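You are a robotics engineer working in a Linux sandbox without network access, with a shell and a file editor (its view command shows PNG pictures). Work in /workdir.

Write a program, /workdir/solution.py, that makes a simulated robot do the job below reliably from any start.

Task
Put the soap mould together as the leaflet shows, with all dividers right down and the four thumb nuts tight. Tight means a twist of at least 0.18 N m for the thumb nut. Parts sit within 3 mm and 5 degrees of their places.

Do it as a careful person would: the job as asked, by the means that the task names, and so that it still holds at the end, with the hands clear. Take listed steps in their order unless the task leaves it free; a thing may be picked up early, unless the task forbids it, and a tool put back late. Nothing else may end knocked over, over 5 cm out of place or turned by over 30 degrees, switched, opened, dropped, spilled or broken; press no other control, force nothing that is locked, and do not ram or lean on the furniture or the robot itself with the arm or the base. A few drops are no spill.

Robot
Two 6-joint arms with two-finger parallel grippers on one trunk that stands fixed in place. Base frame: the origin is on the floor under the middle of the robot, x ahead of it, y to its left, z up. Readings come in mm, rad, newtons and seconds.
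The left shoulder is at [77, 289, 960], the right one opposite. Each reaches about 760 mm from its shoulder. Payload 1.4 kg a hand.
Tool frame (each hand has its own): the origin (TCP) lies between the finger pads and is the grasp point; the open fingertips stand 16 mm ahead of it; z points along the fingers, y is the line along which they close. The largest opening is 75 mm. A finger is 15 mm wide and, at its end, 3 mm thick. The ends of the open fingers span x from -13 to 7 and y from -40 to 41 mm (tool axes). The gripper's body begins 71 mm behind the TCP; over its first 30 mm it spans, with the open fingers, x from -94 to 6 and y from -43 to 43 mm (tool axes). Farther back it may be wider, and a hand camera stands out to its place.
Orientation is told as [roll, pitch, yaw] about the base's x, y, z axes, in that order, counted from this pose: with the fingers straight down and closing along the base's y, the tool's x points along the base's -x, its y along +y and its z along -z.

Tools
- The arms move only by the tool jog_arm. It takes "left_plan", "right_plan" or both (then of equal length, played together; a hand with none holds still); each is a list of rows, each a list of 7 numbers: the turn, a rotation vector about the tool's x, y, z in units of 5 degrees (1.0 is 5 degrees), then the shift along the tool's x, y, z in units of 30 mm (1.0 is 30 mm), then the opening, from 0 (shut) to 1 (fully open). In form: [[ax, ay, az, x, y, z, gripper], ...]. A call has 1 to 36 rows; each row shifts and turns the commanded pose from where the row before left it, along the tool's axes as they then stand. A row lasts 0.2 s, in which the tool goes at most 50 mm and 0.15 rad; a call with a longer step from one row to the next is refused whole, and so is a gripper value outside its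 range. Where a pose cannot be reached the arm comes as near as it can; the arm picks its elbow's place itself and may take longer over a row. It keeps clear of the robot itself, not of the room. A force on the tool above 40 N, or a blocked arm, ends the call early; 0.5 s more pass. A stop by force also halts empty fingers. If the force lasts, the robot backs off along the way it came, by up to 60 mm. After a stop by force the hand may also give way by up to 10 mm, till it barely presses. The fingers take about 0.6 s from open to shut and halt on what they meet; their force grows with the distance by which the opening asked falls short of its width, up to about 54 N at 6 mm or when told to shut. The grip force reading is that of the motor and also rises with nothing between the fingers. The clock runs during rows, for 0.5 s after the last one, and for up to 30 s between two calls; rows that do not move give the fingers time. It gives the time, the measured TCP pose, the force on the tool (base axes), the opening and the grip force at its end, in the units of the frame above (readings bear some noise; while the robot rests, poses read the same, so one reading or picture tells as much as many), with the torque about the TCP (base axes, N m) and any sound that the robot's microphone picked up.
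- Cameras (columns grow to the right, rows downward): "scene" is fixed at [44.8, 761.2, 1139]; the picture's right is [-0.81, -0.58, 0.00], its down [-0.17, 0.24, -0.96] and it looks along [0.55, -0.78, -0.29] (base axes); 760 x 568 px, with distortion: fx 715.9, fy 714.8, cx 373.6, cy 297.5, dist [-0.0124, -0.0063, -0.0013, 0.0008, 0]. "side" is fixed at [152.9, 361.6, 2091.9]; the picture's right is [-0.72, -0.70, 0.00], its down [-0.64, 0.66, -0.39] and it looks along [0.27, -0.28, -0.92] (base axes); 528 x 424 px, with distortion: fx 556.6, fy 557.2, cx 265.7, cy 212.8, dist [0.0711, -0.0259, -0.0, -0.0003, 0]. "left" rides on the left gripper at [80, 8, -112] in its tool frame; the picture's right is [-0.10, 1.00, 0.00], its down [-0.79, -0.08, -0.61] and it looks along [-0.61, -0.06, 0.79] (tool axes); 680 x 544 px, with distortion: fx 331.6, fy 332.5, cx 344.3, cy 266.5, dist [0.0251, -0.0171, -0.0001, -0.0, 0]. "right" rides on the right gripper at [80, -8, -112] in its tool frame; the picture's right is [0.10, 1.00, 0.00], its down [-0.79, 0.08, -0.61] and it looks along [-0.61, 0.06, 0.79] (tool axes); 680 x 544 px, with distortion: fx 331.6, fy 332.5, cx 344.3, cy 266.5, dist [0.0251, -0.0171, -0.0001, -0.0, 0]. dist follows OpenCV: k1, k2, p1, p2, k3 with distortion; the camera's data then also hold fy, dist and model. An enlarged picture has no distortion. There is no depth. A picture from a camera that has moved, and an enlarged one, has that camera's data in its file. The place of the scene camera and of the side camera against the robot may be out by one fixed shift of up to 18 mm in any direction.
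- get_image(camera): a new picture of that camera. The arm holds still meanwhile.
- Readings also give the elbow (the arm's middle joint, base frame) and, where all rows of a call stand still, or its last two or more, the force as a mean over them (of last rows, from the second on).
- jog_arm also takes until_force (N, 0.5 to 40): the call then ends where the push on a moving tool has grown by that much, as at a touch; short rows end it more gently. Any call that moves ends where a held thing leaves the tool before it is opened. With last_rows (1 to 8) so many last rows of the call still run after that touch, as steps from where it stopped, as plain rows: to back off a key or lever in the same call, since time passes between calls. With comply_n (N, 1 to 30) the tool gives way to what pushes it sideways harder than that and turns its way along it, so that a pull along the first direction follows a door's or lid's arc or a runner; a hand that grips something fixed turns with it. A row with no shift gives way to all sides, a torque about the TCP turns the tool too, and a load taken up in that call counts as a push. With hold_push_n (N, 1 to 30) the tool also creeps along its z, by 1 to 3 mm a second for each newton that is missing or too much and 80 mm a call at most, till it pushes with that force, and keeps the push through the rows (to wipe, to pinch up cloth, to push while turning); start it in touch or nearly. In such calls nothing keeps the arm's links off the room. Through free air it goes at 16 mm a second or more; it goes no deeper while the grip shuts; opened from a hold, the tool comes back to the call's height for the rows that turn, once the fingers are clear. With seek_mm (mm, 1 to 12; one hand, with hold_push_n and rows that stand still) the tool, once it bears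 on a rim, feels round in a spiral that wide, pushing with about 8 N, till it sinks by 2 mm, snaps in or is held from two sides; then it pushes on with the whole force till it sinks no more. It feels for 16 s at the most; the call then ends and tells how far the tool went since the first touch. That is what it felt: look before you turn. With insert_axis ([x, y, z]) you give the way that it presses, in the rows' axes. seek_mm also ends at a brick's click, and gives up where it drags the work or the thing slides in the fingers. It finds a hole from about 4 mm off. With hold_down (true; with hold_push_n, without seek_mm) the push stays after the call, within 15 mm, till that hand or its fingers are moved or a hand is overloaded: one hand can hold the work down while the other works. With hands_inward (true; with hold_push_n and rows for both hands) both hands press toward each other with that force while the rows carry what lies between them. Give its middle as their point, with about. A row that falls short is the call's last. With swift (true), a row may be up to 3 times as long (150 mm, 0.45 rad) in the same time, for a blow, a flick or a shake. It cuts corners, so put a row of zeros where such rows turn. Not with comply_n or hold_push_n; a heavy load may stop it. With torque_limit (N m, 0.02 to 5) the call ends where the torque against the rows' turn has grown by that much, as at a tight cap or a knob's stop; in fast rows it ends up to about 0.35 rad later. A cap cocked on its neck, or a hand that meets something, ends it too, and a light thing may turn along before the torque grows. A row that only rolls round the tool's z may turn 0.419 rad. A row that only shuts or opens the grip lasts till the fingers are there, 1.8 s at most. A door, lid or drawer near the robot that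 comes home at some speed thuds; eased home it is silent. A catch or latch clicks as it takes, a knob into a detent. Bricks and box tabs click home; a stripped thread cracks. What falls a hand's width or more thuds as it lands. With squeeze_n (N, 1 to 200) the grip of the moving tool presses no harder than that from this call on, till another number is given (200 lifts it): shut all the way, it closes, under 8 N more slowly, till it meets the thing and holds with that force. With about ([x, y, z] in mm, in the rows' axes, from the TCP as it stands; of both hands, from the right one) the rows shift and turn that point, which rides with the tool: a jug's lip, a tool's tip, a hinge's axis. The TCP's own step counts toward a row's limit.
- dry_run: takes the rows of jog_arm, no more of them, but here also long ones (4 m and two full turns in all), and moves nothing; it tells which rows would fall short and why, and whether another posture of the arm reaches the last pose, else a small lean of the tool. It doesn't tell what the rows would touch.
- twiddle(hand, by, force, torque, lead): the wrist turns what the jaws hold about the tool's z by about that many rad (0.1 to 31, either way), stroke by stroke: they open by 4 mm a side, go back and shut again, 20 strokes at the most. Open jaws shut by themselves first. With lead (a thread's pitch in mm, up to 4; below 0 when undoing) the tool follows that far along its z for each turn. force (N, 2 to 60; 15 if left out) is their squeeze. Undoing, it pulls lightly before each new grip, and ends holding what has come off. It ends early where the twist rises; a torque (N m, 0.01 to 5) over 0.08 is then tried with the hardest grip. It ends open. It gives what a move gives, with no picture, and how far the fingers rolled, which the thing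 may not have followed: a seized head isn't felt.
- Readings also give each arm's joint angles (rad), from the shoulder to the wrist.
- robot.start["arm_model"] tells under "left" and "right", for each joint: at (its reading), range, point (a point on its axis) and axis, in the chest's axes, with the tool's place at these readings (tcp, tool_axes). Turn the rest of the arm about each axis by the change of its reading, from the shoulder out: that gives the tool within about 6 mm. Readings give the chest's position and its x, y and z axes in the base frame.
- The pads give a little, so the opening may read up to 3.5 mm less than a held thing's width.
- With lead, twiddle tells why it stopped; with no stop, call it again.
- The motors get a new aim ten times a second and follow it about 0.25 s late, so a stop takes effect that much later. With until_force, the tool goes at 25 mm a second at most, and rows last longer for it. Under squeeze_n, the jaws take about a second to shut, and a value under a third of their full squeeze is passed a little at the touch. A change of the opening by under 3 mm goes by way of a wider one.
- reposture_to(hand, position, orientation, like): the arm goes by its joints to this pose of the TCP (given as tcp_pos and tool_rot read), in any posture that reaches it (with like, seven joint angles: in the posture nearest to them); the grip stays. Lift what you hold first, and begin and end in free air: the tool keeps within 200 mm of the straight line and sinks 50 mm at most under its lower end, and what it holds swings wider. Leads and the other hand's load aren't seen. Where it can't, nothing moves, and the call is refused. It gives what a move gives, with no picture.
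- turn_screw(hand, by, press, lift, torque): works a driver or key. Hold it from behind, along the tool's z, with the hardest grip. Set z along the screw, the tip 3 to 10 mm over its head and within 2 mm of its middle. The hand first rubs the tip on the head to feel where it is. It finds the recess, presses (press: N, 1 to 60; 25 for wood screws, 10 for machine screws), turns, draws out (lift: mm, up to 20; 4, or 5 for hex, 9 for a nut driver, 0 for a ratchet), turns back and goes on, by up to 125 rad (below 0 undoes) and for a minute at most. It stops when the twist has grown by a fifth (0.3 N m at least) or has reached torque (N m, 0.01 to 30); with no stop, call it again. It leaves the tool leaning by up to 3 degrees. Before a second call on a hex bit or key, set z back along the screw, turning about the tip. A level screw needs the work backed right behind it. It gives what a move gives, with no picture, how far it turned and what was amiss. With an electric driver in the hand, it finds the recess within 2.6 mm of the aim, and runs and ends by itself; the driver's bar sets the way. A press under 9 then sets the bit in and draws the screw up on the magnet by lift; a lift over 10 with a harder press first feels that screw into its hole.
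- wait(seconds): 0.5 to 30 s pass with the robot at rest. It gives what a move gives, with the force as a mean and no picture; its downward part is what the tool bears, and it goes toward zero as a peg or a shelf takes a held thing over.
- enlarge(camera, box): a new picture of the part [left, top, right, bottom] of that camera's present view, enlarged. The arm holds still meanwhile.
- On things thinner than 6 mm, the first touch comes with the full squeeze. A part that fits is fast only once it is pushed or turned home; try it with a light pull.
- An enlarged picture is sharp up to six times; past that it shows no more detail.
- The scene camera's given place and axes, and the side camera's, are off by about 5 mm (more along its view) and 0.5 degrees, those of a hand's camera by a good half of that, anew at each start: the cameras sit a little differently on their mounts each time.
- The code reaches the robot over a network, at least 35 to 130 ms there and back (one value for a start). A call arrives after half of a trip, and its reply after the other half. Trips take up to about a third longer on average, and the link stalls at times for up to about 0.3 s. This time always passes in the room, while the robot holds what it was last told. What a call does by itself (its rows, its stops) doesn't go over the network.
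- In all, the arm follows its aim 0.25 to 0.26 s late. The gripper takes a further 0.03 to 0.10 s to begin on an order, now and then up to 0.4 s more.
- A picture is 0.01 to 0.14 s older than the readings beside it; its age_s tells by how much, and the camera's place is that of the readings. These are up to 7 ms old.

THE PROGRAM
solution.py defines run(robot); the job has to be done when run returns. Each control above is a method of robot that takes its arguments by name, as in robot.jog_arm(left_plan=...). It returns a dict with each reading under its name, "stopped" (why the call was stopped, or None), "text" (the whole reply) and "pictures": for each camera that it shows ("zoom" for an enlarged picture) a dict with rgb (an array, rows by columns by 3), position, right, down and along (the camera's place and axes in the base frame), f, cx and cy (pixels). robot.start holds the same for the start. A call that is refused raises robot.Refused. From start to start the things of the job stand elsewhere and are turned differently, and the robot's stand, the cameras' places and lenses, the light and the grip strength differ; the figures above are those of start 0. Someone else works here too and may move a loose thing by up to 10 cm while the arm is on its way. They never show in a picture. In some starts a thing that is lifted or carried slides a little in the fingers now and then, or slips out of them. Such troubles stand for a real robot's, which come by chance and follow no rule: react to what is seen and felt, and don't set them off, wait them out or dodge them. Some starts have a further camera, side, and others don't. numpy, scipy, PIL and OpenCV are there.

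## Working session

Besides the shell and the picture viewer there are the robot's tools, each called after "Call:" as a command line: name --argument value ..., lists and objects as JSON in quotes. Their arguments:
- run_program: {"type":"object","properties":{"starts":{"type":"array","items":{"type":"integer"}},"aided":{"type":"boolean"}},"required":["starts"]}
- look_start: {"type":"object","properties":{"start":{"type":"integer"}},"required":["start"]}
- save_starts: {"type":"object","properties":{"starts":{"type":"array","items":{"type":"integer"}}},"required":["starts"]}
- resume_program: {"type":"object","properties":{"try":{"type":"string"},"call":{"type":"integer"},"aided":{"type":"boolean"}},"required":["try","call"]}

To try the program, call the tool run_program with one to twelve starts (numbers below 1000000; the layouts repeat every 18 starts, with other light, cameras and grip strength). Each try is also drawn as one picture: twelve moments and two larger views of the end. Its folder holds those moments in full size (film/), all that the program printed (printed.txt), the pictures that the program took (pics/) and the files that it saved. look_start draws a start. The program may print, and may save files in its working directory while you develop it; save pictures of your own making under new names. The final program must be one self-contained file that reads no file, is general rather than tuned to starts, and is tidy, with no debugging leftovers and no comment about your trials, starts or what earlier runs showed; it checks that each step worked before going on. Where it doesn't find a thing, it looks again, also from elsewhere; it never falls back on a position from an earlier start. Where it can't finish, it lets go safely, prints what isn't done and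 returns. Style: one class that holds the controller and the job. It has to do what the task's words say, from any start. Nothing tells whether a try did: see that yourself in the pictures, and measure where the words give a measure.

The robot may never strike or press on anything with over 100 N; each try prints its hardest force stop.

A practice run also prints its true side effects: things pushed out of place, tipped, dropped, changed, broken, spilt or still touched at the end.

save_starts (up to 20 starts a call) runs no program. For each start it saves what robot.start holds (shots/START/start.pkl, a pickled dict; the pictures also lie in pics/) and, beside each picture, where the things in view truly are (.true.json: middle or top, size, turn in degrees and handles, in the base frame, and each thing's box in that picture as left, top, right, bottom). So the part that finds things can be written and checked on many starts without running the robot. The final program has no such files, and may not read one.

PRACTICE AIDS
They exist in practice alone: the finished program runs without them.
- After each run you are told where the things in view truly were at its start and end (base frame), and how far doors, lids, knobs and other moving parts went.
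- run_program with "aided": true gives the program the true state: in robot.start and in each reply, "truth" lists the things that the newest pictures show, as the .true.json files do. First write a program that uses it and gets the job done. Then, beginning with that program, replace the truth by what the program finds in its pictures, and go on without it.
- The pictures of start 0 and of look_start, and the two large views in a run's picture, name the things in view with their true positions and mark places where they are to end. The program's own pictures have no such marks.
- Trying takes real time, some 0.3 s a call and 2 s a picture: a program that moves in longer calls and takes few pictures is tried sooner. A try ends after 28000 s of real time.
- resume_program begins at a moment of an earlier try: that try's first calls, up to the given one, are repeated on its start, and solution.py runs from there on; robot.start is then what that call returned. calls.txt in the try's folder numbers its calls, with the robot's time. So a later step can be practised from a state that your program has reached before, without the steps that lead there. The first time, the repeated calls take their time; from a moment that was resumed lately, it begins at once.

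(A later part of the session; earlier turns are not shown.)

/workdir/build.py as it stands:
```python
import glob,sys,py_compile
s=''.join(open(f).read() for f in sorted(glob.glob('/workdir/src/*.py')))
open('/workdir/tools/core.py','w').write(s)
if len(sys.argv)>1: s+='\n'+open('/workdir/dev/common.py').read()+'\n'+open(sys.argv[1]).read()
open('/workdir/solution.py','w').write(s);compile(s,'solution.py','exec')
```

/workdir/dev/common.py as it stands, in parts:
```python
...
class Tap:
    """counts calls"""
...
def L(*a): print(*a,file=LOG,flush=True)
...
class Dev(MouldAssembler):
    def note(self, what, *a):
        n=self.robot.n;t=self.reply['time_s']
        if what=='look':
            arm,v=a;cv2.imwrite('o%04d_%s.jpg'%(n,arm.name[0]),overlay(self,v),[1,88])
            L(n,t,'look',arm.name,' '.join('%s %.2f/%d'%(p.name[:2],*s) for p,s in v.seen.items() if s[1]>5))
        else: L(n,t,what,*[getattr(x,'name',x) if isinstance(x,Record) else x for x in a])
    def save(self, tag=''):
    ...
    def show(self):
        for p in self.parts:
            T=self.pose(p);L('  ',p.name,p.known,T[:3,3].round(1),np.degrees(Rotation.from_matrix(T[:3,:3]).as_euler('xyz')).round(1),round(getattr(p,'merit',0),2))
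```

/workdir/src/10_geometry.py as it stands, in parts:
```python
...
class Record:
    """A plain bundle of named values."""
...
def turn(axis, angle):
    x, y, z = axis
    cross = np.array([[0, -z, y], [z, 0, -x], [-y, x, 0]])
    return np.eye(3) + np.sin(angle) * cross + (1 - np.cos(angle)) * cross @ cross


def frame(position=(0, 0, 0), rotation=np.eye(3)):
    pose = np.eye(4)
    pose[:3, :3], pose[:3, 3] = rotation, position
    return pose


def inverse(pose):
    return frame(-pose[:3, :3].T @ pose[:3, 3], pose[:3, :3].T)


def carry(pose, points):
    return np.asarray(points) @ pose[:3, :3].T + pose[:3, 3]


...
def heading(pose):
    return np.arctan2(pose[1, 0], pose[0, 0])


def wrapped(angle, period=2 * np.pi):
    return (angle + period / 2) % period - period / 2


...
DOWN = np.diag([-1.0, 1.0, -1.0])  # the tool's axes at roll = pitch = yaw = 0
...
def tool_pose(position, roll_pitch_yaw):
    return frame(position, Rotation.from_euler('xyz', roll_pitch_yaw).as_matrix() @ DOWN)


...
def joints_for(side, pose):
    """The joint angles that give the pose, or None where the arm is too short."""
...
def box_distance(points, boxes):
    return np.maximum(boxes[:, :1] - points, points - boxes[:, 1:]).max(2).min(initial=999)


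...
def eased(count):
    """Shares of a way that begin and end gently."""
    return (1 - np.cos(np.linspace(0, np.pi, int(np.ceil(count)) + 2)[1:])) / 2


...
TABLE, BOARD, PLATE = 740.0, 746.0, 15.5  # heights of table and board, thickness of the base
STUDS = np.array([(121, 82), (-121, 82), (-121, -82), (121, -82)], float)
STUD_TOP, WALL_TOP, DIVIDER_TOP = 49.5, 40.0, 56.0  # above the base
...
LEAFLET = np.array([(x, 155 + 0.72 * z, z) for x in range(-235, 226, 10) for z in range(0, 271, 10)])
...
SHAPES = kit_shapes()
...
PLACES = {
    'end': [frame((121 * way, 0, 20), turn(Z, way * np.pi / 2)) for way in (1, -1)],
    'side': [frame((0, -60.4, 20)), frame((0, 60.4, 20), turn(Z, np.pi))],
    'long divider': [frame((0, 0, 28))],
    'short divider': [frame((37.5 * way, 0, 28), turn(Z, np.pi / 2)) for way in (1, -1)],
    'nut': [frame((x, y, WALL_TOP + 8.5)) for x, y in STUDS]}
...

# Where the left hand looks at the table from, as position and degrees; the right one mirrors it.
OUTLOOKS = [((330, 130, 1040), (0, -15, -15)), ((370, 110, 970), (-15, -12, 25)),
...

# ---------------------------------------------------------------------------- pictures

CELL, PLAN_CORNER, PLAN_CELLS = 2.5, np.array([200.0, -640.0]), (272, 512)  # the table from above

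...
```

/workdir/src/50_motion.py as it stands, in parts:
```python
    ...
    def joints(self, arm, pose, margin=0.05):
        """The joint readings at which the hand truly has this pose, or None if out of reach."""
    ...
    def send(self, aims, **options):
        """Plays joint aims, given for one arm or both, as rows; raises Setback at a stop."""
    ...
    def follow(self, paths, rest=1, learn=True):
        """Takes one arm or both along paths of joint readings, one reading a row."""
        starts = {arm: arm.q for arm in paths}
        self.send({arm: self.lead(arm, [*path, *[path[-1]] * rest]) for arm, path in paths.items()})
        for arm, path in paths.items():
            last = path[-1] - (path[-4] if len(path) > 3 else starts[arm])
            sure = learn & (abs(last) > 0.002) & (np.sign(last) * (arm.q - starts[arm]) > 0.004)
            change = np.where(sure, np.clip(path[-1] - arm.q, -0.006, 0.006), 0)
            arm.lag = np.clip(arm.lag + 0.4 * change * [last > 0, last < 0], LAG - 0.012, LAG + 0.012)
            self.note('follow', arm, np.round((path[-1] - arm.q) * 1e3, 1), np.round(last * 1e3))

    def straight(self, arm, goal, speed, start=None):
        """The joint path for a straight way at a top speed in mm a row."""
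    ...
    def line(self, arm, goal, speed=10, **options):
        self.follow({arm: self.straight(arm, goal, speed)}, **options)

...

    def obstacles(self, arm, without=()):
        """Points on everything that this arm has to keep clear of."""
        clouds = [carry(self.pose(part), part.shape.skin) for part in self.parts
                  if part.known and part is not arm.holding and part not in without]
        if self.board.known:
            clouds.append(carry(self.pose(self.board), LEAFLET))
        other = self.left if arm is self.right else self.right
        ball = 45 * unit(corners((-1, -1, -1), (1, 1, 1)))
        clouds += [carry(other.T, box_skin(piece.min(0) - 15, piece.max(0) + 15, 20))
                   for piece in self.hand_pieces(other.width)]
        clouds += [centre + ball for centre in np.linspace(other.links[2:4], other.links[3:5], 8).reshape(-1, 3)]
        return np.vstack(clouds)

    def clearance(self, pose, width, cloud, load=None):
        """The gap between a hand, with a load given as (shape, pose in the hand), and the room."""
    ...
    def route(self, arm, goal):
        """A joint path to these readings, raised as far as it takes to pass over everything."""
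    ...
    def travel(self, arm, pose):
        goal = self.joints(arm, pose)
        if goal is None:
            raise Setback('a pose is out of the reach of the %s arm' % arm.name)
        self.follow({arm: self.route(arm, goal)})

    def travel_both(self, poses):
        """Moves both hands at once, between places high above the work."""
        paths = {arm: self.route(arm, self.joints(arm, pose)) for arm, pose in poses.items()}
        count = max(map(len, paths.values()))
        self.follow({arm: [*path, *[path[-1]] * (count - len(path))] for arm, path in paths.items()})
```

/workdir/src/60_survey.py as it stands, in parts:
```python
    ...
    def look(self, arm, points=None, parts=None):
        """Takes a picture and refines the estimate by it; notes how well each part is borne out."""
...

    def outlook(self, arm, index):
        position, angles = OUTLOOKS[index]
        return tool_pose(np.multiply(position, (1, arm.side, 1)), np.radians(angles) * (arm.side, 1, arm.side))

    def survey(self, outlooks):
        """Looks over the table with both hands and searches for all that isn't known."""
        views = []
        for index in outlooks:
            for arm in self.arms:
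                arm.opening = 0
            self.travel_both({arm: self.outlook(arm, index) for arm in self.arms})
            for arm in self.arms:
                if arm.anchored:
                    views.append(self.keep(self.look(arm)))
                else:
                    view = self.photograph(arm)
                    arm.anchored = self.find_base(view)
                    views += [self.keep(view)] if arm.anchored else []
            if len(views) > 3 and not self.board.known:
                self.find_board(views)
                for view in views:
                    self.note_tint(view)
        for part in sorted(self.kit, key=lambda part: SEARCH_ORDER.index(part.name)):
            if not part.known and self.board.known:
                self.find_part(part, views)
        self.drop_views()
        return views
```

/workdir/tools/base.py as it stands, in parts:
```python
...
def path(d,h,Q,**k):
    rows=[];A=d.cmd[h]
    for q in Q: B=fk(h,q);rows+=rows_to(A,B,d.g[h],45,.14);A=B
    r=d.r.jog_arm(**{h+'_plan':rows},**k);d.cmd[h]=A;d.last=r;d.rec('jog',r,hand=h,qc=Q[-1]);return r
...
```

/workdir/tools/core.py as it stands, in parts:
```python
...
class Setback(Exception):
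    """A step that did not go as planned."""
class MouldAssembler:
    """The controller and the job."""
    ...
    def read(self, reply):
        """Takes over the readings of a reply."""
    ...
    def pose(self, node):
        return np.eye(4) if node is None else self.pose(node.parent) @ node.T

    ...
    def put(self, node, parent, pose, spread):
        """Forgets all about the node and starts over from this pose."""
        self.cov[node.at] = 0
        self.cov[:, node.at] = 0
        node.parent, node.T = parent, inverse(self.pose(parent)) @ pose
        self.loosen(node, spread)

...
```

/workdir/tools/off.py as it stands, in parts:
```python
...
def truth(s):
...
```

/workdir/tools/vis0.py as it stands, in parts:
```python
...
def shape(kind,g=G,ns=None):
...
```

```bash
cd /workdir && mkdir -p bak && python3 - <<'EOF'
p='/workdir/src/50_motion.py';s=open(p).read()
a=s.index("    def travel_both")
s=s[:a]+'''    def travel_both(self, goals):
        """Moves both arms at once to joint readings high above the work."""
        paths = {arm: self.route(arm, goal) for arm, goal in goals.items()}
        count = max(map(len, paths.values()))
        self.follow({arm: [*path, *[path[-1]] * (count - len(path))] for arm, path in paths.items()})

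'''
open(p,'w').write(s)
p='/workdir/src/60_survey.py';s=open(p).read()
a=s.index("    def outlook");b=s.index("    def survey")
s=s[:a]+s[b:]
s=s.replace("{arm: self.outlook(arm, index) for arm in self.arms}","{arm: OUTLOOKS[index] for arm in self.arms}")
s+='''    def park(self, *arms):
        arms = [arm for arm in arms if abs(arm.q - PARKED).max() > 0.1]
        if arms:
            self.travel_both({arm: PARKED for arm in arms})

'''
open(p,'w').write(s)
p='/workdir/src/10_geometry.py';s=open(p).read()
a=s.index("# Where the left hand looks");b=s.index("\n\n# ---------------------------------------------------------------------------- pictures")
s=s[:a]+'''SYMMETRIES = {kind: [frame(rotation=turn(axis, 2 * np.pi * k / count)) for k in range(count)]
              for kind, axis, count in [('end', Y, 2), ('side', Y, 2), ('long divider', Z, 2),
                                        ('short divider', Z, 2), ('nut', Z, 18)]}

# Joint readings, alike for both arms, from which the hands look over the table.
OUTLOOKS = [joints_for(1, tool_pose(position, np.radians(angles))) for position, angles in [
    ((330, 130, 1040), (0, -15, -15)), ((370, 110, 970), (-15, -12, 25)),
    ((420, 370, 1020), (0, -20, 10)), ((290, 360, 1000), (0, 5, 35)),
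    ((380, 190, 960), (0, -5, -60)), ((400, 250, 990), (-12, -12, 50))]]
PARKED = joints_for(1, tool_pose((300, 330, 1000), np.radians((0, -10, 0))))


def holds_of(kind):
    """The ways to hold a part, as the tool's pose in the part's axes, the best first."""
    size, holds = SHAPES[kind].size, []
    if kind == 'nut':
        for about, lean in itertools.product(SYMMETRIES[kind], np.radians(np.arange(-70, 71, 10))):
            tool = about @ frame(2.5 * Z, turn(Y, lean) @ DOWN) @ frame(-9.5 * Z)
            holds.append(Record(T=tool, width=25, cost=4 * abs(lean), lean=lean))
        return sorted(holds, key=lambda hold: hold.cost)
    places = {'end': (0, 18, 36, 80), 'side': (0, 18, 56, 76, 98), 'long divider': (0, 18, 58, 80),
              'short divider': (0, 26, 34)}[kind]
    for quarter, along, half, lean, depth in itertools.product(
            range(4), {way * x for x in places for way in (1, -1)}, (0, 1),
            np.radians(np.arange(-48, 49, 12)), (14, 8, 3)):
        width, height = size[[1 + quarter % 2, 2 - quarter % 2]]
        if depth < height / 2 + 1:
            pad = frame((along, 0, height / 2 - depth), turn(Y, lean) @ turn(Z, half * np.pi) @ DOWN)
            tool = frame(rotation=turn(X, quarter * np.pi / 2)) @ pad @ frame(-8 * Z)
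            cost = abs(along) / 40 + 1.5 * abs(lean) + (14 - depth) ** 2 / 80
            holds.append(Record(T=tool, width=width, cost=cost, lean=lean))
    return sorted(holds, key=lambda hold: hold.cost)


HOLDS = {kind: holds_of(kind) for kind in PLACES}
'''+s[b:]
open(p,'w').write(s)
EOF
cat > src/70_base.py <<'EOF'
    # ------------------------------------------------------------------------ drawing the base near

    def base_ways(self):
        """Ways to slide the base to where both arms reach it, as lists of its poses, best first."""
        board, start, ways = self.pose(self.board), self.pose(self.base), []
        cloud = np.vstack([carry(self.pose(part), part.shape.skin) for part in self.parts
                           if part.known and part is not self.base and not part.done]
                          + [carry(board, LEAFLET)])
        cloud = cloud[cloud[:, 2] < BOARD + 40]
        outline = np.array([[(-140, -100, -99), (140, 100, 99)]])
        back = np.clip(board[0, 3] - 400, 20, 75)
        for aside, half in itertools.product(range(-30, 31, 10), (0, np.pi)):
            goal = board @ frame((aside, -back, PLATE), turn(Z, half))
            swing = wrapped(heading(goal) - heading(start))
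            if abs(swing) < 2:
                count = 1.5 * max(np.linalg.norm(goal[:3, 3] - start[:3, 3]), 146 * abs(swing)) / 12
                poses = [frame(start[:3, 3] + share * (goal[:3, 3] - start[:3, 3]),
                               turn(Z, share * swing) @ start[:3, :3]) for share in eased(count)]
                gaps = [min(15, box_distance(carry(inverse(pose), cloud), outline)) for pose in poses]
                ways.append((abs(goal[1, 3]) / 5 + abs(swing) - min(gaps) - gaps[-1], poses))
        return [poses for _, poses in sorted(ways, key=lambda way: way[0])]

    def stud_way(self, arm, stud, poses, cloud):
        """The hand's poses that hold a stud while the base takes the given poses, or None."""
        tips = [carry(pose, [*stud, STUD_TOP - 10]) for pose in [self.pose(self.base), *poses]]
        outward = tips[0] - arm.links[0]
        for lean in np.radians((0, 10, 20, 30, 40)):
            rotation = turn(Z, np.arctan2(outward[1], outward[0])) @ turn(Y, -lean) @ DOWN
            tools = [frame(tip - 6 * rotation[:, 2], rotation) for tip in tips]
            above = tools[0] @ frame(-45 * Z)
            if (all(self.joints(arm, tool, 0.1) is not None for tool in [above, *tools[::3], tools[-1]])
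                    and all(self.clearance(tool, 20, cloud) > 5 for tool in tools[::4])):
                return Record(cost=lean, tools=tools, above=above, stud=stud)
        return None

    def draw_base(self):
        """Slides the base near and square, with each hand on one of its studs."""
        clouds = {arm: self.obstacles(arm, [self.base], False) for arm in self.arms}
        for poses in self.base_ways():
            ways = [[self.stud_way(arm, stud, poses, clouds[arm]) for stud in STUDS] for arm in self.arms]
            pairs = [(left, right) for left, right in itertools.product(*ways) if left and right
                     and min(a[1, 3] - b[1, 3] for a, b in zip(left.tools, right.tools)) > 150]
            if pairs:
                break
        else:
            raise Setback('the base cannot be reached')
        pair = dict(zip(self.arms, min(pairs, key=lambda pair: pair[0].cost + pair[1].cost)))
        on_base = {arm: inverse(self.pose(self.base)) @ way.tools[0] for arm, way in pair.items()}
        for arm in self.arms:
            arm.opening = 26
            self.travel(arm, pair[arm].above)
            if self.look(arm).seen[self.base][0] < 0.5:
                self.base.known = False
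                raise Setback('the base is not where it was')
        for arm in self.arms:
            self.line(arm, self.pose(self.base) @ on_base[arm])
            arm.opening = 0
        self.send({arm: [arm.aim] * 2 for arm in self.arms}, squeeze_n=18)
        self.note('studs', self.left.width, self.right.width)
        held = all(2 < arm.width < 8 for arm in self.arms)
        if held:
            studs = {arm: inverse(arm.T) @ self.pose(self.base) @ [*pair[arm].stud, 0, 1] for arm in self.arms}
            self.follow({arm: [self.joints(arm, tool, 0) for tool in pair[arm].tools[1:]]
                         for arm in self.arms}, learn=False)
            left, right = (arm.T[:3, :3] @ studs[arm][:3] + arm.T[:3, 3] for arm in self.arms)
            seen, modelled = left - right, pair[self.left].stud - pair[self.right].stud
            rotation = turn(Z, np.arctan2(seen[1], seen[0]) - np.arctan2(modelled[1], modelled[0]))
            centre = (left + right) / 2 - rotation[:, :2] @ (pair[self.left].stud + pair[self.right].stud) / 2
            self.put(self.base, self.ground, frame([*centre[:2], self.pose(self.base)[2, 3]], rotation),
                     [4, 4, 0.3, 0.001, 0.001, 0.03])
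        for arm in self.arms:
            arm.opening = 26
        self.send({arm: [arm.q + arm.lag.mean(0)] * 2 for arm in self.arms})
        self.follow({arm: self.straight(arm, arm.T @ frame(-40 * Z), 20) for arm in self.arms})
        for arm in self.arms:
            self.look(arm)

EOF
python3 - <<'EOF'
p='/workdir/src/50_motion.py';s=open(p).read()
s=s.replace("def obstacles(self, arm, without=()):","def obstacles(self, arm, without=(), other_arm=True):")
s=s.replace("""        other = self.left if arm is self.right else self.right
        ball""","""        if not other_arm:
            return np.vstack(clouds)
        other = self.left if arm is self.right else self.right
        ball""")
s=s.replace("""        starts = {arm: arm.q for arm in paths}
""","""        starts, count = {arm: arm.q for arm in paths}, max(map(len, paths.values()))
        paths = {arm: [*path, *[path[-1]] * (count - len(path))] for arm, path in paths.items()}
""")
s=s.replace("""        paths = {arm: self.route(arm, goal) for arm, goal in goals.items()}
        count = max(map(len, paths.values()))
        self.follow({arm: [*path, *[path[-1]] * (count - len(path))] for arm, path in paths.items()})
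""","""        self.follow({arm: self.route(arm, goal) for arm, goal in goals.items()})
""")
open(p,'w').write(s)
EOF
cat > dev/e1.py <<'EOF'
def run(robot):
    a=Dev(Tap(robot))
    a.survey([0,1,2,3]);a.show();a.save('survey')
    for arm in a.arms: L(arm.errors[:6]*1e3,arm.errors[24:],arm.lag*1e3)
    a.draw_base();a.park(*a.arms);a.show();a.save('base')
    print('calls',a.robot.n)
EOF
python3 build.py dev/e1.py && cat > tools/t7.py <<'EOF'
from off import *
def world(s):
    robot,S=survey(s);a=MouldAssembler(robot);tr=truth(s);left=list(a.parts)
    for k,T,tilt in tr:
        p=[p for p in left if p.name==k][0];left.remove(p);a.put(p,a.ground,T@frame(rotation=turn(X,np.radians(tilt)*(tilt>8))),np.ones(6));p.known=True
    return a
if __name__=='__main__':
  for s in range(18):
    a=world(s);t=time.time();clouds={arm:a.obstacles(arm,[a.base],False) for arm in a.arms}
    for n,poses in enumerate(a.base_ways()):
        ways=[[a.stud_way(arm,st,poses,clouds[arm]) for st in STUDS] for arm in a.arms]
        pairs=[(l,r) for l,r in itertools.product(*ways) if l and r and min(x[1,3]-y[1,3] for x,y in zip(l.tools,r.tools))>150]
        if pairs: break
    cloud=np.vstack([carry(a.pose(p),p.shape.skin) for p in a.parts if p is not a.base])
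    print(s,n,a.pose(a.base)[:2,3],poses[-1][:2,3],'%.0f'%np.degrees(wrapped(heading(poses[-1])-heading(a.pose(a.base)))),[(l.cost.round(2),r.cost.round(2)) for l,r in pairs],'gap %.0f'%min(box_distance(carry(inverse(p),cloud),np.array([[(-140,-100,-99),(140,100,99)]])) for p in poses),round(time.time()-t,1))
EOF
python3 tools/t7.py | sed 's/np.float64//g'
```

```text
0 0 [584.  27.] [479.19  14.69] 0 [((0.7), (0.7)), ((0.7), (0.17)), ((0.0), (0.7)), ((0.0), (0.17))] gap 19 0.1
1 0 [477.  75.] [431.  58.] 0 [((0.17), (0.35)), ((0.17), (0.0)), ((0.0), (0.35)), ((0.0), (0.0))] gap 17 0.0
2 0 [542.  -7.] [431.  -2.] -3 [((0.0), (0.0)), ((0.0), (0.52)), ((0.52), (0.0)), ((0.52), (0.52))] gap 19 0.1
3 0 [577.  39.] [471.66  20.31] 0 [((0.7), (0.7)), ((0.7), (0.17)), ((0.0), (0.7)), ((0.0), (0.17))] gap 21 0.1
4 0 [525. -29.] [419.66 -10.31] 0 [((0.52), (0.52)), ((0.52), (0.0)), ((0.0), (0.52)), ((0.0), (0.0))] gap 19 0.1
5 0 [516.  29.] [431.   8.] 6 [((0.0), (0.0)), ((0.0), (0.35)), ((0.52), (0.0)), ((0.52), (0.35))] gap 21 0.1
6 0 [485.  70.] [399.66  50.96] 0 [((0.35), (0.35)), ((0.35), (0.0)), ((0.0), (0.35)), ((0.0), (0.0))] gap 22 0.1
7 0 [531. -61.] [425.66 -42.31] 0 [((0.52), (0.52)), ((0.52), (0.0)), ((0.0), (0.52)), ((0.0), (0.0))] gap 19 0.1
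8 0 [502. 104.] [431.  68.] -80 [((0.0), (0.7))] gap 8 0.2
9 0 [493.  77.] [400.  47.] 0 [((0.35), (0.52)), ((0.35), (0.0)), ((0.0), (0.52)), ((0.0), (0.0))] gap -12 0.1
10 0 [440.  83.] [400.36  58.15] 2 [((0.17), (0.35)), ((0.17), (0.0)), ((0.0), (0.35)), ((0.0), (0.0))] gap 21 0.0
11 0 [507. -30.] [435.36  17.31] -91 [((0.17), (0.52))] gap 2 0.2
12 0 [444. -31.] [400. -12.] 92 [((0.52), (0.0))] gap 6 0.2
13 0 [584.   6.] [478.49  33.69] 0 [((0.7), (0.7)), ((0.7), (0.17)), ((0.17), (0.7)), ((0.17), (0.17))] gap 4 0.1
14 0 [487.  91.] [400.  81.] 0 [((0.17), (0.52)), ((0.17), (0.0)), ((0.0), (0.52)), ((0.0), (0.0))] gap 17 0.1
15 0 [574.  87.] [469.  66.] 0 [((0.52), (0.17)), ((0.0), (0.17))] gap 21 0.1
16 0 [486.  78.] [400.  58.] 0 [((0.17), (0.52)), ((0.17), (0.0)), ((0.0), (0.52)), ((0.0), (0.0))] gap 21 0.1
17 0 [536.  78.] [431.  58.] 0 [((0.52), (0.7)), ((0.52), (0.17)), ((0.0), (0.7)), ((0.0), (0.17))] gap -3 0.1
```

```bash
cd /workdir && ls && wc -l src/*.py dev/*.py && cat build.py
```

```text
bak
build.py
cal004.pkl
col.pkl
dev
pics
runs
shots
solution.py
src
start0
state
tools
v
  444 src/10_geometry.py
  146 src/20_state.py
  188 src/30_vision.py
  177 src/40_finding.py
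  169 src/50_motion.py
   46 src/60_survey.py
   77 src/70_base.py
   51 dev/common.py
    6 dev/e1.py
 1304 total
import glob,sys,py_compile
s=''.join(open(f).read() for f in sorted(glob.glob('/workdir/src/*.py')))
open('/workdir/tools/core.py','w').write(s)
if len(sys.argv)>1: s+='\n'+open('/workdir/dev/common.py').read()+'\n'+open(sys.argv[1]).read()
open('/workdir/solution.py','w').write(s);compile(s,'solution.py','exec')
```

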